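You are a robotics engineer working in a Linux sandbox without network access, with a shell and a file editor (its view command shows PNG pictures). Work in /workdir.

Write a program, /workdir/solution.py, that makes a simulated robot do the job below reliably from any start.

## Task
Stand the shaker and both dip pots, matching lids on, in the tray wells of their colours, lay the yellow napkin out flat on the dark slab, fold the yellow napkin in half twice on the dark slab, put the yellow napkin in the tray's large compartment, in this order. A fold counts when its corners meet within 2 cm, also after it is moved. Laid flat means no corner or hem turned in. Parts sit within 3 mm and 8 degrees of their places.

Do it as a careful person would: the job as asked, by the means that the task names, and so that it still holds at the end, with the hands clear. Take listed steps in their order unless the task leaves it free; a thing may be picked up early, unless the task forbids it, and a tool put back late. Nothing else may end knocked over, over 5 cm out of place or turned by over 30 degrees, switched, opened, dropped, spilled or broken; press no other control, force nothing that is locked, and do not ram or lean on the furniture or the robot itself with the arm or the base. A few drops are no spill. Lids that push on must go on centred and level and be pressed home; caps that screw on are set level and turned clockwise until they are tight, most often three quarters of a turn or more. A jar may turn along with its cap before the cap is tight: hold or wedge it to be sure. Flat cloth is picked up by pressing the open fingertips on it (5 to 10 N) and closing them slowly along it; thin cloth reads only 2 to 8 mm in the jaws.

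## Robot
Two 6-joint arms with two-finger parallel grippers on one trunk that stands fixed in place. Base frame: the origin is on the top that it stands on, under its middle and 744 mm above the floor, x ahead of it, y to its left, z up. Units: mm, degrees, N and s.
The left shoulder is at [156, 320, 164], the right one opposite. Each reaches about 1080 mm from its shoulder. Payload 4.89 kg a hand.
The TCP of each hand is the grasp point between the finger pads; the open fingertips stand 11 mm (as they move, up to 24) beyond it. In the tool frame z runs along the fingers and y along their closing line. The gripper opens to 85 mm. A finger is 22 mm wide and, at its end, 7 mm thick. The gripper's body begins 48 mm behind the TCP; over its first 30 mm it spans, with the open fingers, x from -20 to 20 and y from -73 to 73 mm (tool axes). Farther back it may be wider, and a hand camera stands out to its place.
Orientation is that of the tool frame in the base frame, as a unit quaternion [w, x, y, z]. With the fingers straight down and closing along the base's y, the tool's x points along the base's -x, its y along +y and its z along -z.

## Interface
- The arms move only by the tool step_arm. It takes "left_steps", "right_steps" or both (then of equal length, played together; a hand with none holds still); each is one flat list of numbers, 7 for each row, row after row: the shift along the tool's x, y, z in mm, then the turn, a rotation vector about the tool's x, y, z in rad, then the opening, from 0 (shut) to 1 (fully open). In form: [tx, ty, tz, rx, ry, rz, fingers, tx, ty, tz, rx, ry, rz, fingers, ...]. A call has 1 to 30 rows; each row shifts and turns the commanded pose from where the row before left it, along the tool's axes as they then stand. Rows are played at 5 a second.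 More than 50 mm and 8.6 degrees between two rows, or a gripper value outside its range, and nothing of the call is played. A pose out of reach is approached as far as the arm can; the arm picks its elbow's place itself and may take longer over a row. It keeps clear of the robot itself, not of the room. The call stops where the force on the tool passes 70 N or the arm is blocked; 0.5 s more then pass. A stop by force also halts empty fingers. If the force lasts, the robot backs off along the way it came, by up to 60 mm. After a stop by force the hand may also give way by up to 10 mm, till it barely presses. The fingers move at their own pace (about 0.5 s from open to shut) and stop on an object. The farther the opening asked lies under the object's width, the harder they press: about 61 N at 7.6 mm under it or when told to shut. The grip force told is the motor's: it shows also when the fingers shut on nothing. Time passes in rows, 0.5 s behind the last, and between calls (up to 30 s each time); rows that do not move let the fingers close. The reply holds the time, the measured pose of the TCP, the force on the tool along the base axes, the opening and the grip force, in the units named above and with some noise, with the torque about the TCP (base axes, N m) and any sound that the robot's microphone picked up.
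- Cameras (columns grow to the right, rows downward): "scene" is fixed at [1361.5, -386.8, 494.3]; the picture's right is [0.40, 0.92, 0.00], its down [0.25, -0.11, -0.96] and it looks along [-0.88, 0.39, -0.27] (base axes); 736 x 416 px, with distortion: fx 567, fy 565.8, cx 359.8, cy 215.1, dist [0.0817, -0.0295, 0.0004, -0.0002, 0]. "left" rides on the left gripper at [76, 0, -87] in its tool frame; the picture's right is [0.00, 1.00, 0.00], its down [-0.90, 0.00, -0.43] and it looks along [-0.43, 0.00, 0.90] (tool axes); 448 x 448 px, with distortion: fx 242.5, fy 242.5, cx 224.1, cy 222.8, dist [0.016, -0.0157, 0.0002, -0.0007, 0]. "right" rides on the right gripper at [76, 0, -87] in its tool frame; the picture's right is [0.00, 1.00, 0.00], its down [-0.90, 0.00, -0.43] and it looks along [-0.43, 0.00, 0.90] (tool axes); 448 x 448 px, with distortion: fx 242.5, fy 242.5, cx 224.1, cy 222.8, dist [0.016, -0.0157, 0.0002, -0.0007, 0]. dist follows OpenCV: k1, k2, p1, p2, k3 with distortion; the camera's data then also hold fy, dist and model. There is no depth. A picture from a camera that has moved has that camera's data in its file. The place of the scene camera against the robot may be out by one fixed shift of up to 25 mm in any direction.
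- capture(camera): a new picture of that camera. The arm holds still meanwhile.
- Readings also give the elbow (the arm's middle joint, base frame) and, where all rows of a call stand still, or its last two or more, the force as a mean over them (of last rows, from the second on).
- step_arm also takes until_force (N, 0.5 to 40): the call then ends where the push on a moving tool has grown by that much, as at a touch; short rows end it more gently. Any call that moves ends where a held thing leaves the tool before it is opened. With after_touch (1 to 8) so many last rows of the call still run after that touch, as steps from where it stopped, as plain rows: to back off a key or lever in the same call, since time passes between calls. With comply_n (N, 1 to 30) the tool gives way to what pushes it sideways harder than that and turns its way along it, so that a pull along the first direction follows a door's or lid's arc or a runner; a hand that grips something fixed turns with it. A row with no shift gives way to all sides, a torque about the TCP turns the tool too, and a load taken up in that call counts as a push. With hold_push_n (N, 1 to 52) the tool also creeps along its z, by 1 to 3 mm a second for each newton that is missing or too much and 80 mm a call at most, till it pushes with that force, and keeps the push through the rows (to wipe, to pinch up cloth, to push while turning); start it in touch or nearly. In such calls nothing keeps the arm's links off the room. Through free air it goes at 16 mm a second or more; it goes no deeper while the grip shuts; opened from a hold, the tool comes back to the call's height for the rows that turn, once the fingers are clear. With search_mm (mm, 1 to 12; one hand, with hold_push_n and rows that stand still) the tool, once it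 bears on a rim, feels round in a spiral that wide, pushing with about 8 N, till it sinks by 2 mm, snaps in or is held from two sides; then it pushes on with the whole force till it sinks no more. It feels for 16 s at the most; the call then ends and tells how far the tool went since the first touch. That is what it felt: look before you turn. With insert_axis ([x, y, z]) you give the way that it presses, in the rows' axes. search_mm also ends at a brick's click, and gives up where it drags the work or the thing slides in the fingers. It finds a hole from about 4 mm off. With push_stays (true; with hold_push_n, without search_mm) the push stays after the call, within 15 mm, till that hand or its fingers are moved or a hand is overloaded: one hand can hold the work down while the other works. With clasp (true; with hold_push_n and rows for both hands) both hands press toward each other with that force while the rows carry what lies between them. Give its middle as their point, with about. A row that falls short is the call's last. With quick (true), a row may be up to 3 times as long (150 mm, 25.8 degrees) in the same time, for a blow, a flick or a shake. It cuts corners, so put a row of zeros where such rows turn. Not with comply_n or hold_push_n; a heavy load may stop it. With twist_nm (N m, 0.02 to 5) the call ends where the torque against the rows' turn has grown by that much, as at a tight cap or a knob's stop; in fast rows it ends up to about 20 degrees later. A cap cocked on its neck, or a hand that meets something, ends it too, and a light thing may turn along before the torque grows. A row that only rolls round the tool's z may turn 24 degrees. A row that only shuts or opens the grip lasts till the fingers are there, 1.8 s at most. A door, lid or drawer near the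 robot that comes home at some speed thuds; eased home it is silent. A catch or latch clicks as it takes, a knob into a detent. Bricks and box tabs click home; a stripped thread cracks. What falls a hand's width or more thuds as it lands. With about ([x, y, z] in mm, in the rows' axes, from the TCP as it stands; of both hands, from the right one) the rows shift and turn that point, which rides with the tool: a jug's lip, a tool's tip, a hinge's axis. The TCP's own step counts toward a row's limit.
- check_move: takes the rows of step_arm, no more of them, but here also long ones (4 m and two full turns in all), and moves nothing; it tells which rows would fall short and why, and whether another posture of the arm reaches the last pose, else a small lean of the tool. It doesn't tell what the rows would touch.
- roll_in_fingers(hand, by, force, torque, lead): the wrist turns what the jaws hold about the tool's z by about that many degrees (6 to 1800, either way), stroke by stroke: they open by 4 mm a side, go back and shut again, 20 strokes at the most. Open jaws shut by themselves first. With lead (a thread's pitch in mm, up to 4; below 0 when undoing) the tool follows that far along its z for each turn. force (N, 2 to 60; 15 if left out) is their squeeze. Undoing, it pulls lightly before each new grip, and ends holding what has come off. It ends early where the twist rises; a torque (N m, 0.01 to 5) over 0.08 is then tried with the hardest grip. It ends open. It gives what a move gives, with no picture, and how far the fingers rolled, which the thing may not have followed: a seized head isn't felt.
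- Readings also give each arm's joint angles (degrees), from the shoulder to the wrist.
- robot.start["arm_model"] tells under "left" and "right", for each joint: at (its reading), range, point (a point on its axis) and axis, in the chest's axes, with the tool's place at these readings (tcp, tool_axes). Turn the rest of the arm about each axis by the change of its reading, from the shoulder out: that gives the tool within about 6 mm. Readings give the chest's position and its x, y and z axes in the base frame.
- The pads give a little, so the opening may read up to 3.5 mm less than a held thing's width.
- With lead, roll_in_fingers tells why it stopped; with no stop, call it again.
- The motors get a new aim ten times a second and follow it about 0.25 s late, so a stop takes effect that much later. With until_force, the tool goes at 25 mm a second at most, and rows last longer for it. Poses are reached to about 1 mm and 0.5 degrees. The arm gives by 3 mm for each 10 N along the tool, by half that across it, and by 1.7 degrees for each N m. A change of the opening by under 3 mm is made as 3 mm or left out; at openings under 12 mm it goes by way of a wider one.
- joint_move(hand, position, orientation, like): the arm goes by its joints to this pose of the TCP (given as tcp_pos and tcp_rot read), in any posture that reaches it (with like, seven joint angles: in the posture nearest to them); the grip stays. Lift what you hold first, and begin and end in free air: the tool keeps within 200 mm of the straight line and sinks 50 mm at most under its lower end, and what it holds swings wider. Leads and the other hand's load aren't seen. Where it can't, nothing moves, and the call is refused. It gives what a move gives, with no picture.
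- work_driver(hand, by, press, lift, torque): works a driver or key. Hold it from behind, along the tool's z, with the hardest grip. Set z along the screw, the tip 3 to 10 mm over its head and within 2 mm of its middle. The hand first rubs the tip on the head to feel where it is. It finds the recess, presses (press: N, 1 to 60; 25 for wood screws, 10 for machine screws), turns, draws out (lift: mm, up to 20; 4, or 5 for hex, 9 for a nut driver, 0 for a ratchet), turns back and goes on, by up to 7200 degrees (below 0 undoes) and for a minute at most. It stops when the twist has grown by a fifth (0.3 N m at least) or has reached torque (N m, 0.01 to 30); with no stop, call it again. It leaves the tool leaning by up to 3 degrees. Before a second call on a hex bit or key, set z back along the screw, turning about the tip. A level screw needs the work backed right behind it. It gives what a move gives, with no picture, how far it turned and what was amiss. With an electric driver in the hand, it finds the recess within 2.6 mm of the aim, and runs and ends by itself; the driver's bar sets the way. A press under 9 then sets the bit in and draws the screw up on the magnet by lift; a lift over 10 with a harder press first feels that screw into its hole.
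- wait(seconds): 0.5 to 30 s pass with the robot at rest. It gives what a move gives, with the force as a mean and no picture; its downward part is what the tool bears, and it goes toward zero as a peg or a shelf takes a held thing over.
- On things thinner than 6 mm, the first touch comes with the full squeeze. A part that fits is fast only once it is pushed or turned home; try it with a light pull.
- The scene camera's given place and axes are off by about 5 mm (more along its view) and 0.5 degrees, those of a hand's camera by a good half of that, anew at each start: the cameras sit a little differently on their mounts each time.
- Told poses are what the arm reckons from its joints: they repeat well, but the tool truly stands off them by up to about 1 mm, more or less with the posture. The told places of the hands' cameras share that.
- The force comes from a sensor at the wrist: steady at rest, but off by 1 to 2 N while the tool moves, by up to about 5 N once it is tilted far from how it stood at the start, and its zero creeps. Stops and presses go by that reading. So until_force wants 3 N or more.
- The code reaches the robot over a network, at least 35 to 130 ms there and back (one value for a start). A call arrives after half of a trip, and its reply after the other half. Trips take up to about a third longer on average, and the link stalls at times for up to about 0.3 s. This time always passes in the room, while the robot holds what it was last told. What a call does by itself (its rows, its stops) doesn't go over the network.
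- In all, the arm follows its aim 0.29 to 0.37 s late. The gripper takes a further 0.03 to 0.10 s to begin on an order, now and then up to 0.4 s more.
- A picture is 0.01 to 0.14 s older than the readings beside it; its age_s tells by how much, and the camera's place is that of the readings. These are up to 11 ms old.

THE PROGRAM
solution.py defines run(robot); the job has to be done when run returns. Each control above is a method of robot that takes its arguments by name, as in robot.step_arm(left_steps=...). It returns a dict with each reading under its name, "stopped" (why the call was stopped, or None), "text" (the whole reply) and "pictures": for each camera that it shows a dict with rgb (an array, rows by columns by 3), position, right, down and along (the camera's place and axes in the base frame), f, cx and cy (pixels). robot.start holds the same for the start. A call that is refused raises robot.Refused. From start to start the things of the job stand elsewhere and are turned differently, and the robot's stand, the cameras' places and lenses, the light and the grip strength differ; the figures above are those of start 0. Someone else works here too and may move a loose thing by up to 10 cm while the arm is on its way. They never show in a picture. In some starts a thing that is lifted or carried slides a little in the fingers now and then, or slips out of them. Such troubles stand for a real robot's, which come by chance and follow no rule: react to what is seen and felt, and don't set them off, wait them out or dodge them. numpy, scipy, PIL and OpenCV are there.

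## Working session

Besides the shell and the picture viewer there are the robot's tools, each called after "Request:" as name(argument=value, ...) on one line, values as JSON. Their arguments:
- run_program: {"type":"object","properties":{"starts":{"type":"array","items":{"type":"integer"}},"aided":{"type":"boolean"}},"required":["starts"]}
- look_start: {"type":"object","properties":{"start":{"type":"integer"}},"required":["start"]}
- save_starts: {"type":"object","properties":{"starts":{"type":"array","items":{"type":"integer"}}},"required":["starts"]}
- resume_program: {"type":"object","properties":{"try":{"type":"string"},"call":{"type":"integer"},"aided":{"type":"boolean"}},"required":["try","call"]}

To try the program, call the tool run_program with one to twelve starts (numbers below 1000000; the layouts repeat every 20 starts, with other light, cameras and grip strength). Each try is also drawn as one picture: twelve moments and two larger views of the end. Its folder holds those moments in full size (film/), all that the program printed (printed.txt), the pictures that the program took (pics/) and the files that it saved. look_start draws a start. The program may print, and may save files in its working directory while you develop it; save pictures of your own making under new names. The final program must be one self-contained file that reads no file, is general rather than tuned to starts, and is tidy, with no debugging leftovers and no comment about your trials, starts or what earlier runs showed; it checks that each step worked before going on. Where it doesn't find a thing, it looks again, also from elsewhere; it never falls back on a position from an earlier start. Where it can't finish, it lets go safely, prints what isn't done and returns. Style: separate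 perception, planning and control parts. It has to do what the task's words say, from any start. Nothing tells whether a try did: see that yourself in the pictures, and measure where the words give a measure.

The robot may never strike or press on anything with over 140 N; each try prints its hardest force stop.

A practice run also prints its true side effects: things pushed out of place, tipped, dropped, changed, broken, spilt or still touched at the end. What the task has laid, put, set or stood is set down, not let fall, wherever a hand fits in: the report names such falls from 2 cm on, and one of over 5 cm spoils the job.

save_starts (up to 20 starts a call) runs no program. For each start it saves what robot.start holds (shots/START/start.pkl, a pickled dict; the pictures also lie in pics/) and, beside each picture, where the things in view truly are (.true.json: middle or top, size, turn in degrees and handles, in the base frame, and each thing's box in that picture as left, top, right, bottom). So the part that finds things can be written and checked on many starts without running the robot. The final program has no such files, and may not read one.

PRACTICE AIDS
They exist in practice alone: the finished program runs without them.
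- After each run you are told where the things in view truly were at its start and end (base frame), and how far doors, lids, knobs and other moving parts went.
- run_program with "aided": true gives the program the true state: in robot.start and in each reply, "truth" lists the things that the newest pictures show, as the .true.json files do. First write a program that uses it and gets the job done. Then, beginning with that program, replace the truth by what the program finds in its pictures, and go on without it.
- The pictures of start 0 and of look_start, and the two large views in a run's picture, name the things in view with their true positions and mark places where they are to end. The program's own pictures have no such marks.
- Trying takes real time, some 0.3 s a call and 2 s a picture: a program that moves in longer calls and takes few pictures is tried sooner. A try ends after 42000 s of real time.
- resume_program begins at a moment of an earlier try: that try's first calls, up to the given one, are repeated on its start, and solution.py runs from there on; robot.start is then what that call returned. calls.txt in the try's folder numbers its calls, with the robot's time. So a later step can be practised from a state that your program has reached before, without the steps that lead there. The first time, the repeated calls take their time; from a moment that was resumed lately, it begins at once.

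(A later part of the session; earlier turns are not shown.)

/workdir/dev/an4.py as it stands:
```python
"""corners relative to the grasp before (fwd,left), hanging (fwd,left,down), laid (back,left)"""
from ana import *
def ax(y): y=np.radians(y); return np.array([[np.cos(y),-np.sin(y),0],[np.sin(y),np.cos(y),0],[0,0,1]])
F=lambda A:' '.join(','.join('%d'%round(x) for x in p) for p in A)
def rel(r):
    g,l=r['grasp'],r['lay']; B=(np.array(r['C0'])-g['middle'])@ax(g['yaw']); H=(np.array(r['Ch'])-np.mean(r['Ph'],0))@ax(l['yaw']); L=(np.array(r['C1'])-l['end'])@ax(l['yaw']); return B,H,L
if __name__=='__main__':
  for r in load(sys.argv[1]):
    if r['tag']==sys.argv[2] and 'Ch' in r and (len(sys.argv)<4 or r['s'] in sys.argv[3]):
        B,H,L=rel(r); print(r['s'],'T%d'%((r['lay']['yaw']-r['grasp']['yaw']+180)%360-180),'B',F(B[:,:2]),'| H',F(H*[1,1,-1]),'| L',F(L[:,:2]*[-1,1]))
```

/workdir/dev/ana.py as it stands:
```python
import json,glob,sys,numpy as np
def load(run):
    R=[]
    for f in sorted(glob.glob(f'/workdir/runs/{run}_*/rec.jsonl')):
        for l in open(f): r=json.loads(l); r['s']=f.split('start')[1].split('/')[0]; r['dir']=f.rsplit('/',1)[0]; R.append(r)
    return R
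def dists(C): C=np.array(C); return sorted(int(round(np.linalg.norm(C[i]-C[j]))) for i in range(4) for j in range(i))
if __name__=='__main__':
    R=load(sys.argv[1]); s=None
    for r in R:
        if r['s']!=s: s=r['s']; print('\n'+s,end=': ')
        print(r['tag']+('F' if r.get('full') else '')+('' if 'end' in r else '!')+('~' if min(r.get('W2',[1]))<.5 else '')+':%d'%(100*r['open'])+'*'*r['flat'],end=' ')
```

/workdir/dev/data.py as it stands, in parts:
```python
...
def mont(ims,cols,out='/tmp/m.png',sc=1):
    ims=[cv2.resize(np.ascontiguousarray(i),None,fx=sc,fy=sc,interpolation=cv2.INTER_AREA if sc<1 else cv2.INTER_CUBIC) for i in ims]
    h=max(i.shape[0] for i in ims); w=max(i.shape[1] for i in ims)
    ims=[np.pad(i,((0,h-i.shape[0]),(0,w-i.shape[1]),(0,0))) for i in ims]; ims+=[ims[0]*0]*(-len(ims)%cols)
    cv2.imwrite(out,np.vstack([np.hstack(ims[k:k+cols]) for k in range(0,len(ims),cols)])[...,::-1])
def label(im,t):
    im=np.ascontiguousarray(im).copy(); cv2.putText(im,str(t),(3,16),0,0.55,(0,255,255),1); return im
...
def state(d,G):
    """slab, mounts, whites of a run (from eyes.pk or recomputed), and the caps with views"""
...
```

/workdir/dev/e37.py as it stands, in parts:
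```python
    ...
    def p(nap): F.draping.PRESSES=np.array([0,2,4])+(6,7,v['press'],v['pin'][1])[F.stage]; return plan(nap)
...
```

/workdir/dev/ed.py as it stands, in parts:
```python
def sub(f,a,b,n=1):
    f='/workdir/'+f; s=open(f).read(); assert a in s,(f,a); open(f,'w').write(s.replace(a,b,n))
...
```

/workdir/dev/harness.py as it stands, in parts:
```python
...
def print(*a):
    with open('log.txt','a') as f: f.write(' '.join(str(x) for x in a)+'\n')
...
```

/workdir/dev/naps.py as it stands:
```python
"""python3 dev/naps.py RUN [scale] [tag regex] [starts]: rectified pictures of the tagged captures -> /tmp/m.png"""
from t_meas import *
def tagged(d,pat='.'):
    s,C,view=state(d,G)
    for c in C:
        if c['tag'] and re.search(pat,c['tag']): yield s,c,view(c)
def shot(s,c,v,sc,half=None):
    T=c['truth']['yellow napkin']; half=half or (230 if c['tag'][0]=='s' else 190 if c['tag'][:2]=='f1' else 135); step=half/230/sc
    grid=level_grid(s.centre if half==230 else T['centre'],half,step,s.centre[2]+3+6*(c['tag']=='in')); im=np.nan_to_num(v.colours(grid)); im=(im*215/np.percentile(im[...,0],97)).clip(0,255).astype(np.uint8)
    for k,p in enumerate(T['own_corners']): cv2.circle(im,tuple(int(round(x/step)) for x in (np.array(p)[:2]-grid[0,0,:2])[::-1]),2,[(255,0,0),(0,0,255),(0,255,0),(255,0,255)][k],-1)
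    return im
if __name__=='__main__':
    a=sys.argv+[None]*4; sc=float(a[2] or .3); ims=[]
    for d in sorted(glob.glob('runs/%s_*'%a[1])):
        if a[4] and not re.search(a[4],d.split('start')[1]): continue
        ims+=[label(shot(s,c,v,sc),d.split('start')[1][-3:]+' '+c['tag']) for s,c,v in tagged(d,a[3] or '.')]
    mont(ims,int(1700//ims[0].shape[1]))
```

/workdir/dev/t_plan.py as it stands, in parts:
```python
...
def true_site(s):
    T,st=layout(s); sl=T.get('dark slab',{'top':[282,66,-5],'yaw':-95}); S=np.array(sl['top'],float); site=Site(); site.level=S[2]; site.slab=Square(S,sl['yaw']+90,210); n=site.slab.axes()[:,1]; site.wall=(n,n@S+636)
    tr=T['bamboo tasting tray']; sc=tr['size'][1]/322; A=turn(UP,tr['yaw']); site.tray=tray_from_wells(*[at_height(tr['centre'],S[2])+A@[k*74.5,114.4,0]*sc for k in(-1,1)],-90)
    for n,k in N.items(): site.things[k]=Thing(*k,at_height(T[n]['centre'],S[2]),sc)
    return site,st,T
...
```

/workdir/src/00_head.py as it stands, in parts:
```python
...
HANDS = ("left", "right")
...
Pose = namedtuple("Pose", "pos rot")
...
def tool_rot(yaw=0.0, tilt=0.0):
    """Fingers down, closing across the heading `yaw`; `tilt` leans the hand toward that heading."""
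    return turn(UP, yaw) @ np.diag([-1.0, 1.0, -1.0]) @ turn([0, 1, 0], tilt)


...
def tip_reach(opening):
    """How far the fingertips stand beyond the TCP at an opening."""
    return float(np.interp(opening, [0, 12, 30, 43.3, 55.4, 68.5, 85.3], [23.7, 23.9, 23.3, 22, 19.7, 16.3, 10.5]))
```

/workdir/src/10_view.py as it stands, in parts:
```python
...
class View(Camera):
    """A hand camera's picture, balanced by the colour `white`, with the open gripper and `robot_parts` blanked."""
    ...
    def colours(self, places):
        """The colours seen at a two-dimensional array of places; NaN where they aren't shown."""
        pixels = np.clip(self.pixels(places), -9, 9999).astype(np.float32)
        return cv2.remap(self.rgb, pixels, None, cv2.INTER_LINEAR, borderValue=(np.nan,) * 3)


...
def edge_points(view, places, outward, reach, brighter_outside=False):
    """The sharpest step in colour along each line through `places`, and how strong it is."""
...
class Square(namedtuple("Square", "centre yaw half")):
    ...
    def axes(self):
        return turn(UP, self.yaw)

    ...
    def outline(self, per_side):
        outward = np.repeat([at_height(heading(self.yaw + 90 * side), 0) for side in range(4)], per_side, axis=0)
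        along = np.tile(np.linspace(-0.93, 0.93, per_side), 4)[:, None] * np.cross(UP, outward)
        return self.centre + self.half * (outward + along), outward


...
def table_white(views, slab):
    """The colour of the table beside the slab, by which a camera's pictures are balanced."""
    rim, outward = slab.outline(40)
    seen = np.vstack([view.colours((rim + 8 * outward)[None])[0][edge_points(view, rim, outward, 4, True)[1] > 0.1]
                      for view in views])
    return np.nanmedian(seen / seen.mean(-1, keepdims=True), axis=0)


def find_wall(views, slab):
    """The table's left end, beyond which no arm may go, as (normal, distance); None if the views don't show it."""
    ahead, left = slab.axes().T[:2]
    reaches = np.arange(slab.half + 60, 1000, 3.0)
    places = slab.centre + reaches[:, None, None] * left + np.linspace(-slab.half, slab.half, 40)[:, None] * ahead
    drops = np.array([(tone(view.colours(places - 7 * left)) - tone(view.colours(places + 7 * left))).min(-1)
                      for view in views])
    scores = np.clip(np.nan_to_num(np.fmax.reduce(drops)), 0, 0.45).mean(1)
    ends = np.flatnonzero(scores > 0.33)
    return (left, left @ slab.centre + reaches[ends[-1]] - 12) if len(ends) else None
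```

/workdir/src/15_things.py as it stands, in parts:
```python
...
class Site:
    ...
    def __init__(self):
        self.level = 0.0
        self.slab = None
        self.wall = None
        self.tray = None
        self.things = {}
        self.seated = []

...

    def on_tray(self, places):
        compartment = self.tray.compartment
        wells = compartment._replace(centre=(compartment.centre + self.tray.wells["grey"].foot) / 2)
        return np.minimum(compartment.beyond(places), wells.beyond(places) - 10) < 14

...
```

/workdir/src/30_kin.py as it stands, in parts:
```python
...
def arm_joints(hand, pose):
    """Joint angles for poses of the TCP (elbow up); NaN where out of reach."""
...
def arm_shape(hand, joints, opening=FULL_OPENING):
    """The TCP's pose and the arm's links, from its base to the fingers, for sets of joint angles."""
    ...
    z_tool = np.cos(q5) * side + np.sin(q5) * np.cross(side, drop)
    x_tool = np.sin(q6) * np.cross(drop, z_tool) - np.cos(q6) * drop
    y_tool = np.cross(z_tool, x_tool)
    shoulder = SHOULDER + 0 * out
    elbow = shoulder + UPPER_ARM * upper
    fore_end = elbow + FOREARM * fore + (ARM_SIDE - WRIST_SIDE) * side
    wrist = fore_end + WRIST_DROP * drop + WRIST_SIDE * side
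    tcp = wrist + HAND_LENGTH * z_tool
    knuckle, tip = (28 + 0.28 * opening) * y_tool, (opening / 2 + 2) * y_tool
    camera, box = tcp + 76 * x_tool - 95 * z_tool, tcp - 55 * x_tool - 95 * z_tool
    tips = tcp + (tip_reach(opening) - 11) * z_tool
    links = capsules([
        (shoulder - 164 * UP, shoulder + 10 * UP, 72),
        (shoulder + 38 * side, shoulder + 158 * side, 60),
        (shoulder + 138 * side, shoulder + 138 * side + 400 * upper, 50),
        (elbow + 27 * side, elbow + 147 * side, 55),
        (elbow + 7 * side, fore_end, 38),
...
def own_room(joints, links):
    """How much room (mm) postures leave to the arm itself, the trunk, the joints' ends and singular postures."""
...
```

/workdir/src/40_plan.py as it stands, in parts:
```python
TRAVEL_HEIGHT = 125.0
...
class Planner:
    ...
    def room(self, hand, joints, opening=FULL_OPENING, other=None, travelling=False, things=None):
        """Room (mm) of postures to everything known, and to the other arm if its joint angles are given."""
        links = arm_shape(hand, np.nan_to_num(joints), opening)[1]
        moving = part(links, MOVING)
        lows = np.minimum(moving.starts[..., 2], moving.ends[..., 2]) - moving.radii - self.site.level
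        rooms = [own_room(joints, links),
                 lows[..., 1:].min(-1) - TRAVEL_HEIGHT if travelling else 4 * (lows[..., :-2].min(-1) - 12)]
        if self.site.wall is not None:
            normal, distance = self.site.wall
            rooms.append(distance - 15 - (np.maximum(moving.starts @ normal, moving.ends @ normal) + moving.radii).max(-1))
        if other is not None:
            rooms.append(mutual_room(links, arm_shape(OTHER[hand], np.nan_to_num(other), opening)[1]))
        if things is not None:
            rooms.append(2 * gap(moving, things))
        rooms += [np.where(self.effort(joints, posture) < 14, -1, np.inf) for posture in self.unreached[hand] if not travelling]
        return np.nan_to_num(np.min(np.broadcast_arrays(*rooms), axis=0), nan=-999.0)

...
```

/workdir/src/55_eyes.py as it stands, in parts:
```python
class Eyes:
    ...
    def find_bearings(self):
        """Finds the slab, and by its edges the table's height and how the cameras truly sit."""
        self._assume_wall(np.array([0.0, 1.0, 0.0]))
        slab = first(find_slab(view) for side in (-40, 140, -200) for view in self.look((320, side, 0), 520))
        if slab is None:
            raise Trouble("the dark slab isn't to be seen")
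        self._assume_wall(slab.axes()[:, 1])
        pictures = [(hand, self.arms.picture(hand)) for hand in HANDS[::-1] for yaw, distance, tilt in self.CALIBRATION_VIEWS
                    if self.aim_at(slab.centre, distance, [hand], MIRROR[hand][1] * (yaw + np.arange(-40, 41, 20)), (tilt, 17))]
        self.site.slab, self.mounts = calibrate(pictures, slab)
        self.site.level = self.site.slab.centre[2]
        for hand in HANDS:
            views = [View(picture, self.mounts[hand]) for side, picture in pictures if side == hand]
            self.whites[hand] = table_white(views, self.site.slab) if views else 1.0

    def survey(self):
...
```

View /tmp/m.png

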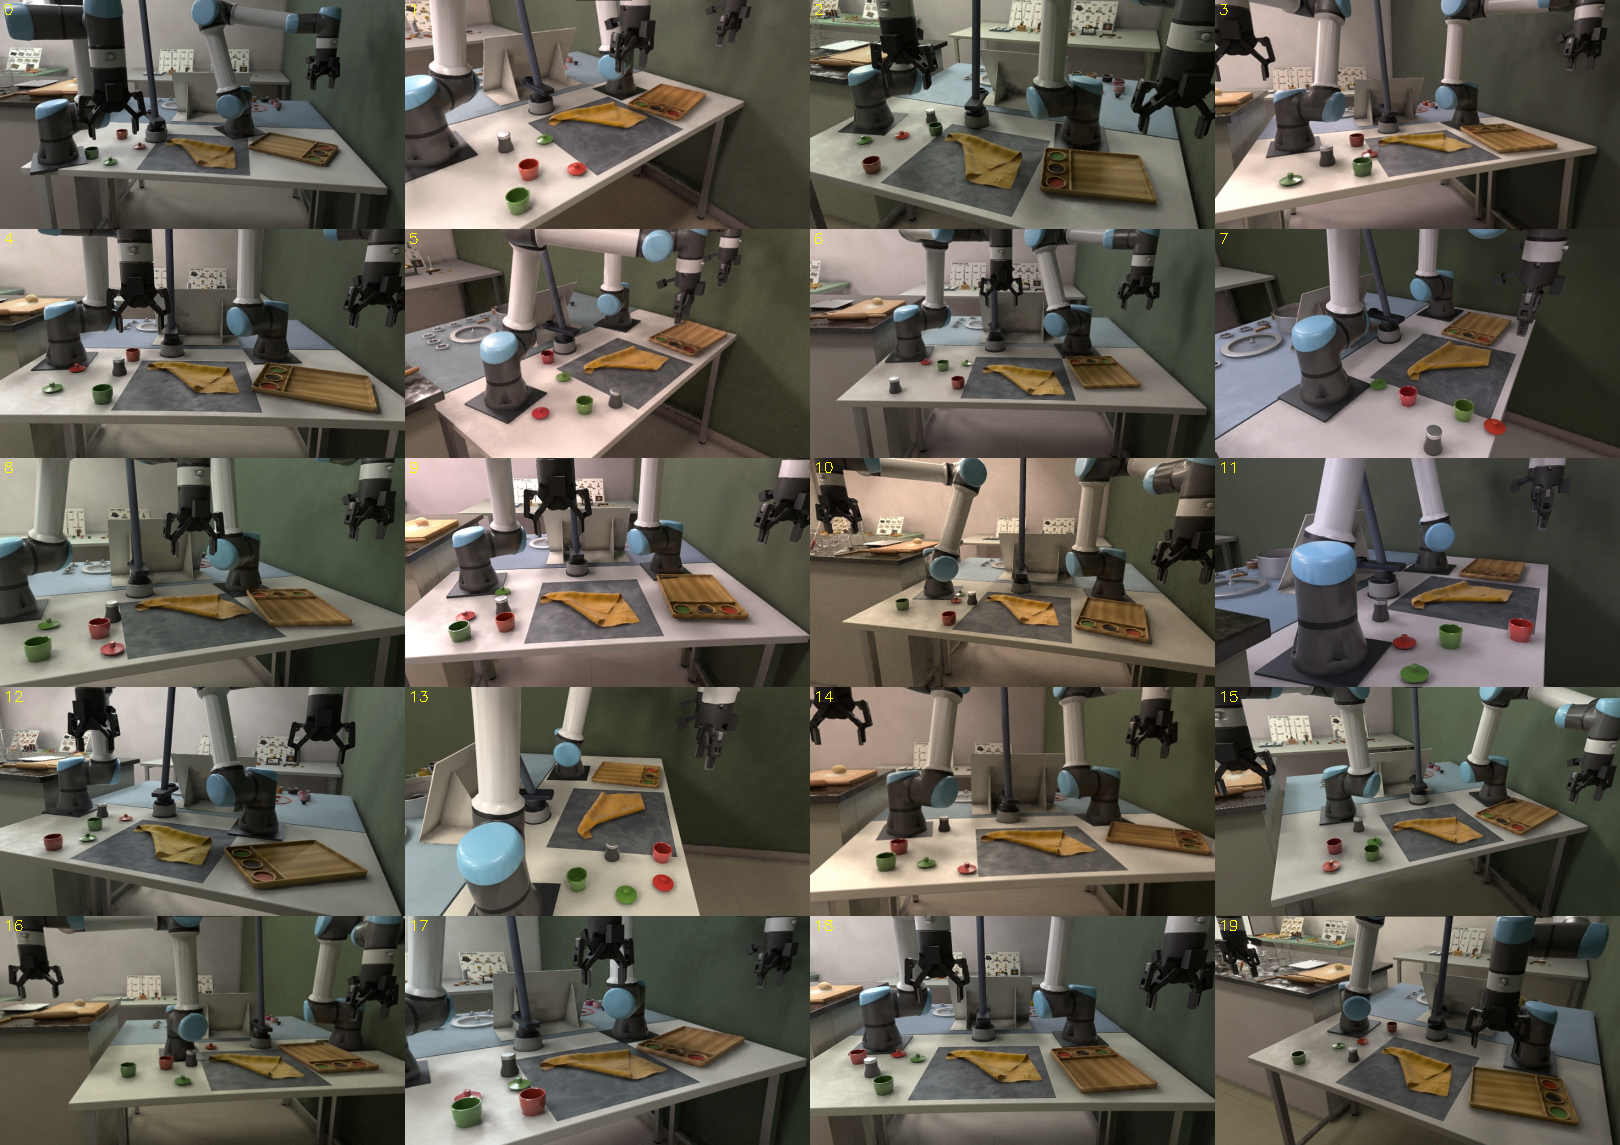

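```bash
cd /workdir; cat dev/t_meas.py | head -30; cat > dev/t_edge.py <<'E'
from naps import *
ims=[]
for d in sorted(glob.glob('runs/02[789]_*')):
    s,C,view=state(d,G); slab=s.slab; rim,out=[p[:40] for p in slab.outline(40)]; R=[]
    for c in C[:9]:
        if c['cam']=='scene': continue
        v=view(c); p,st=edge_points(v,rim+55*out,out,45); u=((p-rim)@out[0])[st>0.15]
        if len(u)>10: R.append((np.median(u),(v.origin-slab.centre)@out[0]))
    print(d[-3:],'%.1f'%slab.half,' '.join('%.1f@%d'%r for r in R))
E
python3 dev/t_edge.py | awk 'NR%3==0'; python3 - <<'E'
import json,glob,numpy as np
def ray(s,px,py):
    j=json.load(open(glob.glob('shots/%d/pics/*scene.json'%s)[0])); T={t['name']:t for t in (lambda x:x if isinstance(x,list) else x['things'])(json.load(open(glob.glob('shots/%d/pics/*scene.true.json'%s)[0])))}; sl=T['dark slab']
    u=(px-405*(s%4))/.55; v=(py-229*(s//4))/.55; d=np.array(j['along'])+(u-j['cx'])/j['f']*np.array(j['right'])+(v-j['cy'])/j['f']*np.array(j['down']); y=np.radians(sl['yaw']+90); A=np.array([[np.cos(y),-np.sin(y),0],[np.sin(y),np.cos(y),0],[0,0,1]])
    return (np.array(j['position'])-sl['top'])@A, d@A/np.linalg.norm(d)
def tri(L):
    M=0;b=0
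    for o,d in [ray(*l) for l in L]: P=np.eye(3)-np.outer(d,d); M=M+P; b=b+P@o
    return np.linalg.solve(M,b).round()
print(tri([(1,484,37),(13,433,770),(17,493,973),(8,108,519),(14,972,755)]),tri([(1,575,27),(17,573,972),(8,194,519),(14,1051,754)]))
E
```

```text
import sys; sys.path.insert(0,'dev')
from data import *
G=src(); globals().update({k:v for k,v in G.items() if k[0]!='_'})
N={'pepper shaker':('grey','shaker'),'salsa pot':('red','pot'),'guacamole pot':('green','pot'),'salsa pot lid':('red','lid'),'guacamole pot lid':('green','lid')}
def true_things(T):
    tr=T['bamboo tasting tray']; sc=tr['size'][1]/322; A=turn(UP,tr['yaw']); z=tr['foot_top_z'][0]
    out=[Thing(*k,at_height(T[n]['centre'],T[n]['foot_top_z'][0]),sc) for n,k in N.items() if n in T]
    out+=[Thing(c,'well',at_height(tr['centre']+A@[k*74.5,114.4,0]*sc,z),sc) for c,k in(('grey',0),('red',-1),('green',1))]
    return [t for t in out if not any(span(t.foot,o.foot)<10 and o.foot[2]>t.foot[2] for o in out)]
if __name__=='__main__':
  for d in sys.argv[1:]:
    s,C,view=state(d,G); T={}; print(d,s)
    for c in C:
        T.update(c['truth'])
        if 'bamboo tasting tray' not in T: continue
        cam=Camera(c['pic'])
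        for t in true_things(T):
            px=cam.pixels(t.circle())
            if abs(px[0]-224)<12 and 150<px[1]<215 and np.linalg.norm(cam.origin-t.circle())<400:
                v=view(c); grid=level_grid(t.foot,59,1.2,t.circle()[2]); near=np.linalg.norm(grid-t.circle(),axis=-1)<14
                (ce,score),=peaks(circle_scores([v],grid,t.shape.radius,t.colour,[1.0])*near,grid,1,1); r=t.shape.radius; ce,share=centre_of_rings(v,ce,r)
                inner,rim=np.nan_to_num(v.colours(ce+r*np.array([0.7,0.93])[:,None,None]*spokes(36)).max(-1),nan=1.0)+1
                ray=ce-v.origin; u=unit(ray[:2]); e=(ce-t.circle())[:2]
                print(c['n'],c['cam'][0],*t.key,'obl %.2f sc %.2f sh %.2f r %.3f hol %.2f  e %.1f %.1f'%(np.hypot(*ray[:2])/-ray[2],score,share,r/t.shape.radius,np.median(inner/rim),e@u,e@left_of(u)),'' if measure_thing(v,t) else 'FAIL')
[-489. -219.  268.] [-333.  102.  279.]Traceback (most recent call last):
  File "/workdir/dev/t_edge.py", line 4, in <module>
    s,C,view=state(d,G); slab=s.slab; rim,out=[p[:40] for p in slab.outline(40)]; R=[]
                              ^^^^^^
AttributeError: 'Square' object has no attribute 'slab'
```

```bash
cd /workdir; sed -i 's/slab=s.slab/slab=s/' dev/t_edge.py; python3 dev/t_edge.py | awk 'NR%3==0'; cat dev/data.py | head -30; cat dev/t_drape.py | head -30
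```

```text
282 209.8 23.9@67 24.2@9 22.7@12 23.2@116 23.2@12
345 209.2 23.3@8 22.9@5 23.0@0 24.0@0 23.9@109 23.9@5
408 209.4 24.1@29 23.9@3 22.9@2 23.0@0 23.5@1
471 208.9 24.8@48 24.4@-2 23.9@0 23.0@-5 23.7@112
294 209.6 23.4@-1 23.9@-1 23.9@-2 23.6@114
357 209.2 23.1@0 23.9@-7 23.9@-3 24.5@-4 24.1@-5
401 209.4 23.2@37 23.8@3 23.3@4 23.2@6 23.7@7
467 209.4 23.3@0 23.9@-1 23.5@-5 23.4@-4 23.9@-3
294 209.6 24.0@-1 24.0@-1 23.4@-2 23.6@114
357 209.8 23.1@-1 23.9@-6 23.9@-4 24.1@-4 24.6@-5
401 209.4 23.2@37 23.8@2 23.5@4 23.2@6 23.7@7
467 209.7 23.3@0 23.4@0 23.5@-6 23.4@-4 23.9@-2
import pickle,glob,re,numpy as np,cv2,sys,os
def caps(d):
    tags={int(m[1]):m[2] for m in re.finditer(r'^tag (\d+) (.*)$',open(d+'/log.txt').read(),re.M)}
    out=[]
    for f in sorted(glob.glob(d+'/cap*.pk')):
        c=pickle.load(open(f,'rb')); c['n']=int(f[-6:-3]); c['tag']=tags.get(c['n'],''); out.append(c)
    return out
def src():
    G={}; exec(compile(''.join(open(f).read() for f in sorted(glob.glob('/workdir/src/*.py'))),'src','exec'),G); return G
def mont(ims,cols,out='/tmp/m.png',sc=1):
    ims=[cv2.resize(np.ascontiguousarray(i),None,fx=sc,fy=sc,interpolation=cv2.INTER_AREA if sc<1 else cv2.INTER_CUBIC) for i in ims]
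    h=max(i.shape[0] for i in ims); w=max(i.shape[1] for i in ims)
    ims=[np.pad(i,((0,h-i.shape[0]),(0,w-i.shape[1]),(0,0))) for i in ims]; ims+=[ims[0]*0]*(-len(ims)%cols)
    cv2.imwrite(out,np.vstack([np.hstack(ims[k:k+cols]) for k in range(0,len(ims),cols)])[...,::-1])
def label(im,t):
    im=np.ascontiguousarray(im).copy(); cv2.putText(im,str(t),(3,16),0,0.55,(0,255,255),1); return im
if __name__=='__main__':
    C=caps(sys.argv[1]); sel=eval(sys.argv[4]) if len(sys.argv)>4 else range(999)
    mont([label(c['pic']['rgb'],'%d %s %s'%(c['n'],c['cam'][0],c['tag'])) for c in C if c['n'] in sel],int(sys.argv[2]),sc=float(sys.argv[3]))
def views(d,G,cal=None):
    cal=cal or pickle.load(open('/workdir/dev/cal.pk','rb'))[d]; s=G['Square'](*cal[:3]); m=cal[3]; C=caps(d); T={}
    W={h:G['table_white']([G['View'](c['pic'],m[h]) for c in C if c['cam']==h and c['tag']=='cal'],s) for h in m}
    for c in C:
        T.update(c['truth']); h=c['cam']; p=c['pic']
        if 'left_joint angles' in c['read']:
            L={k:G['arm_shape'](k,np.delete(c['read'][k+'_joint angles'],2))[1] for k in m}; parts=[G['part'](L[h],G['ARM']),L[G['OTHER'][h]]]
        else:
            R=np.stack([p['right'],p['down'],p['along']],-1)@np.array([[0,1,0],[-.9026,0,-.4305],[-.4305,0,.9026]])
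            parts=[G['part'](G['arm_shape'](h,G['arm_joints'](h,G['Pose'](p['position']-R@[76,0,-87],R)))[1],G['ARM'])]
        c['v']=G['View'](p,m[h],W[h],G['joined'](*parts,G['TRUNK']))
from t_plan import *
def fin(site):
    for k in N.values(): site.things[k]=in_place(site.tray,k)
def f(d):
    if not d: return '-'
    return '%d%s%s'%(round(wrap(d.lay.yaw-site.slab.yaw)),'+'*int(d.lay.cost>0.1),''.join('' if not h.tilt else k[0]+str(abs(h.tilt)//15) for k,h in d.holds.items()))+('' if d.lean==d.manner.leans[0] else '^%d'%d.manner.leans.index(d.lean))
H=lambda y:at_height(heading(y),0)
def rect(c,yaw,d,w):
    C=[c[:2]+turn(UP,yaw)[:2,:2]@[a*d/2,b*w/2] for a,b in((1,-1),(1,1),(-1,1),(-1,-1),(1,-1))]
    return Napkin(np.vstack([np.linspace(p,q,int(span(p,q)),endpoint=False) for p,q in zip(C,C[1:])]))
class FF(Folding):
    def __init__(s,site): s.site=site; s.planner=ClothPlanner(Planner(site)); s.side=324.; s.only=None
    def move(s,choices,lays,manner): return f(first(s.planner.drape(g,lays,manner) for g in choices if s.only is None or abs(wrap(g[0].yaw-s.only))<10))
if __name__=='__main__':
  for s in eval(sys.argv[1]):
    site,st,T=true_site(s); fin(site); F=FF(site); sl=site.slab; t0=time.time(); c=sl.centre+12*sl.axes()[:,0]; o=[]
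    for q in(0,90,180,-90): F.only=sl.yaw+q; o.append(F.spread(rect(c,sl.yaw,324,324)))
    F.only=None
    o+=['|']+[F.fold(rect(c,sl.yaw,324,324),sl.yaw+q) for q in(0,90)]+['|']+[F.fold(rect(c,sl.yaw+q,162,324),sl.yaw+q) for q in(0,90)]+['|']
    for q in(0,90,180,-90): F.heading=sl.yaw+q; o.append(F.stow(rect(c,sl.yaw,165,165)))
    co=site.tray.compartment; o+=['|']+[F.shake_out(rect(p,y,165,165),p[:2]+116*heading(y+45)) for p,y in((c,sl.yaw),(co.centre,co.yaw))]
    print(s,*o,'%.0fs'%(time.time()-t0))
```

```bash
cd /workdir; cat > /tmp/t.py <<'E'
import sys; sys.path.insert(0,'dev')
from naps import *
ims=[]
for d in sorted(glob.glob('runs/029_*'))[:12:2]:
    s,C,view=state(d,G); A=s.axes(); g=s.centre+np.arange(190,280,.5)[:,None,None]*A[:,0]+np.arange(-60,60,.5)[None,:,None]*A[:,1]
    V=[(np.isfinite(view(c).colours(g)).mean(),(view(c).origin-s.centre)@A[:,0],i) for i,c in enumerate(C) if c['cam']!='scene' and c['tag'][:1]!='w']; V=sorted([v[1:] for v in V if v[0]>.95])
    for u,i in (V[0],V[-1]): ims.append(label(np.nan_to_num(view(C[i]).colours(g)).clip(0,255).astype(np.uint8),'%s u%d'%(d[-3:],u)))
mont(ims,6)
E
python3 /tmp/t.py
```

```text
(no output)
```

View /tmp/m.png

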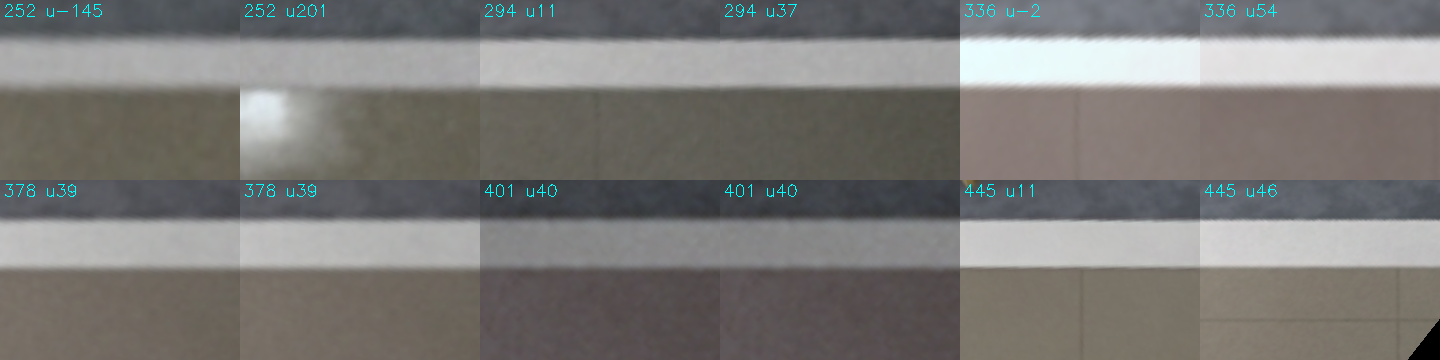

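```bash
cd /workdir/dev; python3 - <<'E'
from an4 import *
for run in ('027','028','029'):
  for r in load(run):
    if r['tag']=='f1' and 'Ch' in r:
        B,H,L=rel(r); v=r['var']; print(run,r['s'],v.get('first'),r['grasp']['opening'],r['grasp'].get('gathered'),'half',round(r['grasp']['half']),'tilt',[h[2] for h in r['holds'].values()],'B',F(B[:,:1]),'H',F(-H[:,2:]),'L',F(-L[:,:1]),dists(r['C1'])[:2])
E
sed -n 1,14p t_plan.py
```

```text
027 240 0 42.0 None half 138 tilt [15, 0] B 151 160 -157 -157 H 145 146 147 134 L 141 143 146 139 [6, 7]
027 261 90 42.0 None half 140 tilt [15, 0] B -155 156 151 -164 H 146 149 147 147 L 141 144 146 149 [6, 7]
027 282 0 42.0 None half 135 tilt [15, -15] B -163 -154 163 161 H 146 144 146 140 L 147 141 138 134 [5, 13]
027 303 90 42.0 None half 136 tilt [15, 15] B 154 -149 -154 168 H 146 143 114 146 L 138 140 113 144 [14, 33]
027 324 0 42.0 None half 137 tilt [0, 0] B 149 157 -162 -161 H 122 147 148 137 L 113 145 144 147 [15, 36]
027 345 90 42.0 None half 138 tilt [0, 0] B -153 155 161 -162 H 142 144 149 145 L 142 144 145 145 [2, 4]
027 366 0 42.0 None half 137 tilt [0, 0] B 155 157 -161 -160 H 146 145 150 139 L 141 142 147 141 [5, 6]
027 387 90 42.0 None half 137 tilt [15, 0] B -159 156 161 -162 H 148 146 148 140 L 145 143 149 148 [2, 3]
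027 408 0 42.0 None half 137 tilt [-15, 0] B 160 159 -164 -163 H 148 146 146 145 L 144 143 146 142 [3, 4]
027 429 90 42.0 None half 138 tilt [-15, 15] B -158 155 159 -165 H 148 120 152 147 L 139 80 144 146 [7, 62]
027 450 0 42.0 None half 137 tilt [0, 15] B -155 -156 159 155 H 145 116 145 136 L 141 123 143 135 [18, 22]
027 471 90 42.0 None half 140 tilt [0, 15] B 147 -156 -154 166 H 147 148 150 148 L 140 145 148 145 [3, 5]
028 252 0 40 13 half 136 tilt [-30, 0] B 153 156 -160 -157 H 147 139 139 136 L 142 137 146 139 [9, 13]
028 273 90 40 13 half 139 tilt [-15, 15] B -158 160 160 -166 H 149 148 152 149 L 145 145 148 146 [2, 4]
028 294 0 40 13 half 138 tilt [0, 0] B 156 157 -162 -161 H 131 181 181 130 L 142 45 203 137 [12, 159]
028 315 90 40 13 half 140 tilt [-15, 0] B -157 158 156 -165 H 151 152 182 182 L 133 136 14 176 [18, 159]
028 336 0 46 19 half 139 tilt [15, 0] B -158 -161 161 163 H 143 148 150 137 L 139 145 145 133 [5, 9]
028 357 90 46 19 half 137 tilt [0, 15] B 158 -155 -161 162 H 147 143 149 139 L 142 140 149 145 [5, 8]
028 378 0 46 19 half 136 tilt [0, 0] B 151 158 -161 -160 H 143 145 149 135 L 141 143 147 141 [7, 9]
028 399 90 46 19 half 138 tilt [15, -15] B 158 -155 -160 164 H 121 138 136 138 L 114 148 138 135 [15, 36]
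028 401 0 44 22 half 139 tilt [-15, 0] B 162 164 -153 -156 H 148 139 148 145 L 142 129 145 143 [2, 17]
028 423 90 44 22 half 139 tilt [0, 15] B 155 -159 -162 161 H 147 148 136 140 L 138 145 138 130 [8, 9]
028 445 0 44 22 half 135 tilt [0, 0] B 153 156 -161 -158 H 144 143 146 135 L 141 137 145 139 [8, 8]
028 467 90 44 22 half 140 tilt [15, 0] B -156 150 158 -165 H 149 143 143 146 L 146 144 138 154 [9, 21]
029 273 90 38 0 half 139 tilt [-15, 15] B -156 159 157 -166 H 146 145 151 149 L 146 145 146 145 [2, 7]
029 315 90 38 0 half 140 tilt [15, 0] B -160 157 154 -166 H 149 148 148 147 L 146 143 144 148 [2, 5]
029 336 90 38 14 half 139 tilt [15, 0] B -155 158 160 -160 H 150 148 150 141 L 145 143 147 142 [3, 13]
029 357 0 38 14 half 136 tilt [-15, 0] B 149 151 -162 -162 H 124 144 145 143 L 74 140 148 145 [30, 75]
029 378 90 38 14 half 136 tilt [0, 0] B -153 158 160 -163 H 144 140 149 140 L 143 139 147 147 [3, 6]
029 399 0 38 14 half 137 tilt [0, 0] B 155 161 -159 -162 H 146 146 148 139 L 144 142 145 143 [3, 5]
029 401 0 42 16 half 135 tilt [15, 0] B -167 150 148 -170 H 148 147 127 145 L 142 143 129 151 [13, 30]
029 423 90 42 16 half 141 tilt [0, 15] B 157 -154 -160 164 H 145 145 151 147 L 137 142 149 144 [6, 6]
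029 445 0 42 16 half 138 tilt [0, 0] B 154 157 -163 -156 H 156 143 145 149 L 148 139 144 147 [5, 12]
029 467 90 42 16 half 139 tilt [15, 0] B -157 157 159 -165 H 152 150 147 147 L 147 147 140 146 [4, 6]
import sys,time; sys.path.insert(0,'dev'); from data import *; from lay import layout
G=src(); globals().update(G)
N={'pepper shaker':('grey','shaker'),'salsa pot':('red','pot'),'guacamole pot':('green','pot'),'salsa pot lid':('red','lid'),'guacamole pot lid':('green','lid')}
def true_site(s):
    T,st=layout(s); sl=T.get('dark slab',{'top':[282,66,-5],'yaw':-95}); S=np.array(sl['top'],float); site=Site(); site.level=S[2]; site.slab=Square(S,sl['yaw']+90,210); n=site.slab.axes()[:,1]; site.wall=(n,n@S+636)
    tr=T['bamboo tasting tray']; sc=tr['size'][1]/322; A=turn(UP,tr['yaw']); site.tray=tray_from_wells(*[at_height(tr['centre'],S[2])+A@[k*74.5,114.4,0]*sc for k in(-1,1)],-90)
    for n,k in N.items(): site.things[k]=Thing(*k,at_height(T[n]['centre'],S[2]),sc)
    return site,st,T
if __name__=='__main__':
  for s in range(20):
    site,st,T=true_site(s); pl=Planner(site); J={h:np.delete(st[h+'_joint angles'],2) for h in HANDS}; o=[]; t0=time.time()
    f=lambda p:'%s%d'%(p[0][0],round(np.degrees(np.arccos(min(1,-p[1][2,2]))))) if p else 'NONE'
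    for k in N.values():
        th=site.things[k]; goal=(site.things[k[0],'pot'] if k[1]=='lid' else site.tray.wells[k[0]]).seat(); p=pl.transfer(th,goal,J)
```

```bash
cd /workdir; cat > /tmp/t.py <<'E'
import sys,json; sys.path.insert(0,'dev')
from naps import *
d='runs/029_start252'; s,C,view=state(d,G); A=s.axes()
r=[json.loads(l) for l in open(d+'/rec.jsonl')][2]; print(r['holds'],r['lean'],r['lay'],s)
h=r['holds']['left']; rot=Rotation.from_euler('ZY',[r['lay']['yaw'],r['lean'][0]],degrees=True).as_matrix()@tool_rot(h[1],h[2]); q=arm_joints('left',Pose(np.array([124.9,252.2,320.5]),rot)); L=arm_shape('left',q)[1]; print(q.round())
for i in range(8): print(((L.starts[i]-s.centre)@A).round(),((L.ends[i]-s.centre)@A).round(),L.radii[i])
ims=[cv2.imread(glob.glob('shots/%d/pics/*scene.png'%k)[0])[y:y+300,x:x+300,::-1] for k,x,y in((13,0,100),(7,150,30),(17,100,40),(2,200,30),(1,100,0))]
mont(ims,5)
E
python3 /tmp/t.py; grep -n "stopped" runs/029_start252/log.txt | cut -c1-200
```

```text
{'left': [1, -90, 0], 'right': [-1, 90, 0]} [0, -25] {'end': [448.0, 140.4, -6.4], 'yaw': -1.9028824569040945, 'cost': 0.0} Square(centre=array([311.11427785, 144.94109664,  -6.41086145]), yaw=np.float64(-1.9028824569040945), half=np.float64(209.6623058989964))
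[ 21. -54. 122.  68.  90. -71.]
[-260.  267.    6.] [-260.  267.  180.] 72.0
[-272.  231.  170.] [-311.  117.  170.] 60.0
[-305.  136.  170.] [-610.  240.  407.] 50.0
[-594.  352.  421.] [-632.  238.  421.] 55.0
[-587.  371.  421.] [-243.  253.  569.] 38.0
[-237.  272.  569.] [-282.  140.  569.] 40.0
[-294.  136.  569.] [-180.   98.  569.] 40.0
[-190.  101.  589.] [-190.  101.  469.] 40.0
94:  #92 t162.9 step L [124.9, 252.2, 320.5] F[0.5, 0.1, 0.1] w1.7 g77 R [118.3, 49.7, 321.9] F[1.1, 0.7, -0.7] w2.1 g16 stopped in row 8 (left hand): the arm was blocked; the commanded pose is now th
95:napkin: a move with the napkin stopped in row 8 (left hand): the arm was blocked; the commanded pose is now the measured one
```

View /tmp/m.png

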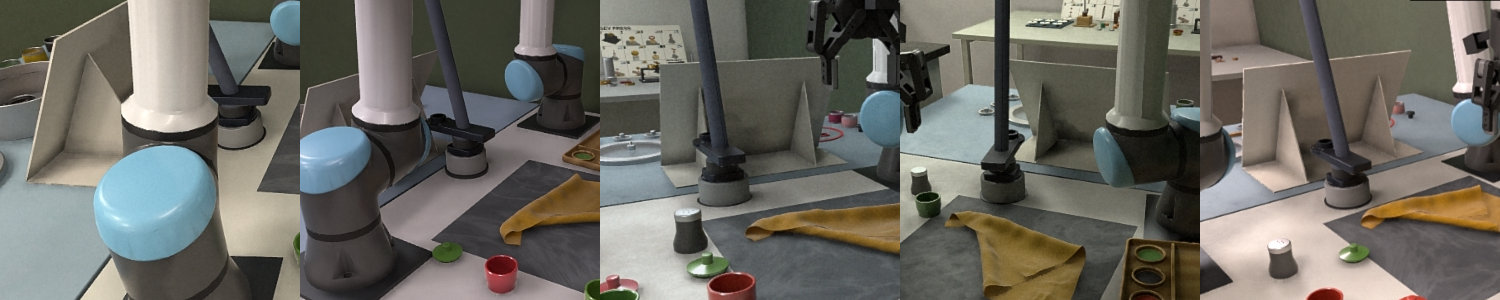

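```bash
cd /workdir; python3 - <<'E'
import json,glob,numpy as np,cv2
def ray(s,u,v):
    j=json.load(open(glob.glob('shots/%d/pics/*scene.json'%s)[0])); T={t['name']:t for t in (lambda x:x if isinstance(x,list) else x['things'])(json.load(open(glob.glob('shots/%d/pics/*scene.true.json'%s)[0])))}; sl=T['dark slab']
    d=np.array(j['along'])+(u-j['cx'])/j['f']*np.array(j['right'])+(v-j['cy'])/j['f']*np.array(j['down']); y=np.radians(sl['yaw']+90); A=np.array([[np.cos(y),-np.sin(y),0],[np.sin(y),np.cos(y),0],[0,0,1]])
    return (np.array(j['position'])-sl['top'])@A, d@A/np.linalg.norm(d)
def tri(L):
    M=0;b=0; R=[ray(*l) for l in L]
    for o,d in R: P=np.eye(3)-np.outer(d,d); M=M+P; b=b+P@o
    x=np.linalg.solve(M,b); return x.round(),[round(np.linalg.norm(np.cross(x-o,d))) for o,d in R]
print(tri([(17,161,105),(1,144,69),(13,54,136),(2,309,91)]),tri([(17,332,97),(1,309,50),(7,282,85)]))
import sys; sys.path.insert(0,'dev')
from t_plan import *
print([tuple(int(x) for x in (-(s:=true_site(k)[0].slab).centre@s.axes())[:2])+(int(s.yaw),) for k in range(20)])
E
```

```text
  File "<stdin>", line 13
SyntaxError: assignment expression cannot be used in a comprehension iterable expression
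```

```bash
cd /workdir; python3 - <<'E'
import json,glob,numpy as np,cv2
def ray(s,u,v):
    j=json.load(open(glob.glob('shots/%d/pics/*scene.json'%s)[0])); T={t['name']:t for t in (lambda x:x if isinstance(x,list) else x['things'])(json.load(open(glob.glob('shots/%d/pics/*scene.true.json'%s)[0])))}; sl=T['dark slab']
    d=np.array(j['along'])+(u-j['cx'])/j['f']*np.array(j['right'])+(v-j['cy'])/j['f']*np.array(j['down']); y=np.radians(sl['yaw']+90); A=np.array([[np.cos(y),-np.sin(y),0],[np.sin(y),np.cos(y),0],[0,0,1]])
    return (np.array(j['position'])-sl['top'])@A, d@A/np.linalg.norm(d)
def tri(L):
    M=0;b=0; R=[ray(*l) for l in L]
    for o,d in R: P=np.eye(3)-np.outer(d,d); M=M+P; b=b+P@o
    x=np.linalg.solve(M,b); return x.round(),[round(np.linalg.norm(np.cross(x-o,d))) for o,d in R]
print(tri([(17,161,105),(1,144,69),(13,54,136),(2,309,91)]),tri([(17,332,97),(1,309,50),(7,282,85)]))
import sys; sys.path.insert(0,'dev')
from t_plan import *
for k in range(20): s=true_site(k)[0].slab; print(k,*(-s.centre@s.axes())[:2].astype(int),int(s.yaw),end='; ')
E
```

```text
(array([-494., -203.,  262.]), [18, 21, 21, 22]) (array([-486.,  213.,  247.]), [4, 29, 32])
0 -122 -223 -32; 1 -280 -107 -2; 2 -251 -114 -11; 3 -296 -69 -3; 4 -298 -96 -6; 5 -312 -61 -10; 6 -328 -124 -6; 7 -321 81 2; 8 -293 -122 -2; 9 -308 -57 -6; 10 -264 -44 -9; 11 -275 -90 -5; 12 -306 -154 -2; 13 -301 -35 -3; 14 -325 -65 -6; 15 -299 38 6; 16 -267 124 -3; 17 -317 -133 -3; 18 -316 -28 -3; 19 -304 -29 -6; 
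```

```bash
cd /workdir; cp -r src dev/old/src7; cat dev/ed.py; python3 - <<'E'
import sys; sys.path.insert(0,'dev')
from ed import *
sub('src/00_head.py','''    return float(np.interp(opening, [0, 12, 30, 43.3, 55.4, 68.5, 85.3], [23.7, 23.9, 23.3, 22, 19.7, 16.3, 10.5]))''','''    return np.interp(opening, [0, 12, 30, 43.3, 55.4, 68.5, 85.3], [23.7, 23.9, 23.3, 22, 19.7, 16.3, 10.5])''')
sub('src/30_kin.py','''    knuckle, tip = (28''','''    opening = np.asarray(opening)[..., None]
    knuckle, tip = (28''')
sub('src/10_view.py','''def find_wall(views, slab):''','''def find_brink(views, slab):
    """How far the table's front edge lies ahead of the slab's middle; None if the views don't show it."""
    rim, ahead = (side[:40] for side in slab.outline(40))
    edges = [edge_points(view, rim + 85 * ahead, -ahead, 78, brighter_outside=True) for view in views]
    points = np.vstack([points[strengths > 0.08] for points, strengths in edges])
    return float(np.median((points - slab.centre) @ ahead[0])) if len(points) > 20 else None


def find_wall(views, slab):''')
sub('src/15_things.py','''        self.wall = None
''','''        self.brink = None
        self.wall = None
''')
sub('src/15_things.py','''    def on_tray(self, places):''','''    def over_table(self, places):
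        """How far places lie over the table, or beyond its front edge."""
        beyond = (places - self.slab.centre) @ self.slab.axes()[:, 0] - self.brink if self.brink else -np.inf
        return np.maximum(places[..., 2] - self.level, beyond)

    def over_background(self, places):
        """How far places lie from the space behind the table, where the cameras don't look and things may stand."""
        before = (places - self.slab.centre) @ self.slab.axes()[:, 0] + 2.15 * self.slab.half if self.slab else places[..., 0] + 130
        return np.maximum(places[..., 2] - self.level - 280, before)

    def on_tray(self, places):''')
sub('src/40_plan.py','''        lows = np.minimum(moving.starts[..., 2], moving.ends[..., 2]) - moving.radii - self.site.level
        rooms = [own_room(joints, links),
                 lows[..., 1:].min(-1) - TRAVEL_HEIGHT if travelling else 4 * (lows[..., :-2].min(-1) - 12)]
''','''        ends = np.array(moving[:2])
        lows = (ends[..., 2] - self.site.level if travelling else self.site.over_table(ends)).min(0) - moving.radii
        rooms = [own_room(joints, links), self.site.over_background(np.linspace(*ends[..., 0, :], 12)).min(0) - 0.8 * moving.radii[0],
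                 lows[..., 1:].min(-1) - TRAVEL_HEIGHT if travelling else 4 * (lows[..., :-2].min(-1) - 12)]
''')
sub('src/40_plan.py','''(np.maximum(moving.starts @ normal, moving.ends @ normal) + moving.radii)''','''((ends @ normal).max(0) + moving.radii)''')
sub('src/55_eyes.py','''        for hand in HANDS:
            views = [View(picture, self.mounts[hand]) for side, picture in pictures if side == hand]
            self.whites[hand] = table_white(views, self.site.slab) if views else 1.0
''','''        views = {hand: [View(picture, self.mounts[hand]) for side, picture in pictures if side == hand] for hand in HANDS}
        self.whites = {hand: table_white(views[hand], self.site.slab) if views[hand] else 1.0 for hand in HANDS}
        self.site.brink = find_brink(views["left"] + views["right"], self.site.slab)
''')
E
cat dev/harness.py | head -60; cat dev/mt.sh
```

```text
def sub(f,a,b,n=1):
    f='/workdir/'+f; s=open(f).read(); assert a in s,(f,a); open(f,'w').write(s.replace(a,b,n))
def cut(f,a,b,new):
    f='/workdir/'+f; s=open(f).read(); i=s.index(a); j=s.index(b,i) if b else len(s); open(f,'w').write(s[:i]+new+s[j:])

# ---------------- dev harness ----------------
import os, pickle, time, traceback, builtins
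def print(*a):
    with open('log.txt','a') as f: f.write(' '.join(str(x) for x in a)+'\n')
def startno(): return int(os.getcwd().split('start')[-1].split('_')[0]) if 'start' in os.getcwd() else 0
def runno(): return int(os.path.basename(os.getcwd()).split('_')[0])
def things(r):
    t=r.get('truth') or []
    return {x['name']:x for x in (t if isinstance(t,list) else t['things'])}
class Proxy:
    def __init__(s,r):
        s._r=r; s.start=r.start; s.Refused=r.Refused; s.n=0; s.truth=things(r.start); s.npic=0; s.last=r.start
    def __getattr__(s,name):
        f=getattr(s._r,name)
        def call(**kw):
            r=f(**kw); s.n+=1
            if name=='check_move':
                if 'every row' not in r['text']: print('   check',r['text'][:200])
                return r
            s.truth.update(things(r)); s.fresh=things(r)
            if name=='capture':
                s.npic+=1
                pickle.dump({'pic':r['pictures'][kw['camera']],'truth':things(r),'cam':kw['camera'],'read':{k:v for k,v in s.last.items() if k not in('pictures','truth','text')}},open('cap%03d.pk'%s.npic,'wb'))
                print('  #%d cap%03d %s'%(s.n,s.npic,kw['camera']))
            else:
                s.last=r
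                hs=[h for h in HANDS if h+'_steps' in kw] or HANDS
                print('  #%d t%.1f'%(s.n,r['time']),name[:4],*['%s %s F%s w%.1f g%.0f'%(h[0].upper(),r[h+'_tcp_pos'],r[h+'_ft_force'],r[h+'_width'],r[h+'_grip_force']) for h in hs],(r['stopped'] or '')[:110], r.get('sound') or '')
            return r
        return call
def save(n,im): cv2.imwrite(n+'.png',im[...,::-1])
def run(robot):
    t0=time.time()
    try: main(Proxy(robot))
    except Exception:
        print(traceback.format_exc()); builtins.print('EXC',traceback.format_exc()[-300:])
    print('real',round(time.time()-t0))
def report_rigid(robot):
    T=robot.truth
    if 'bamboo tasting tray' not in T: return
    tr=T['bamboo tasting tray']; sc=tr['size'][1]/322; A=turn(UP,tr['yaw']); z=tr['foot_top_z'][0]
    print('RIGID',*['%.1f/z%d/t%d'%(span(T[n]['centre'],T[n[:-4]]['centre'] if 'lid' in n else tr['centre']+A@[k*74.5,114.4,0]*sc),T[n]['foot_top_z'][0]-z,T[n]['tilt']) for n,k in(('pepper shaker',0),('salsa pot',-1),('guacamole pot',1),('salsa pot lid',-1),('guacamole pot lid',1)) if n in T])
def start_eyes(robot):
    eyes=Eyes(Arms(robot,Planner(Site()))); eyes.find_bearings(); pickle.dump((tuple(eyes.site.slab),eyes.mounts,eyes.whites),open('eyes.pk','wb')); return eyes
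def nap_truth(robot):
    t=robot.truth['yellow napkin']; C=np.array(t['own_corners']); D=sorted(int(np.linalg.norm(C[i]-C[j])) for i in range(4) for j in range(i))
    return t,C,D
def note(robot,tag,nap):
    t,C,D=nap_truth(robot); Q=nap.corners(); print('tag',robot.npic,tag)
    print('>',tag,'open',t['lies_open'],'top',round(t['top_z']-C[:,2].min()),'D',[d for d in D if d<100] or D[:4],'vis',[int(span(a,b)) for a,b in zip(Q,np.roll(Q,1,0))],[int(-nap.depth(q)) for q in Q],round(nap.area**.5))
    return t,C,D
#!/bin/bash
cd /workdir; rm -rf /tmp/mock/000_start3; dev/mk.sh "$@"; MOCK=1 python3 dev/mock.py 3 runs/021_start303/cap001.pk | tail -4; grep -E "TROUBLE|Error|line " /tmp/mock/000_start3/log.txt | tail -4 | cut -c1-200; wc -l /tmp/mock/000_start3/rec.jsonl
```

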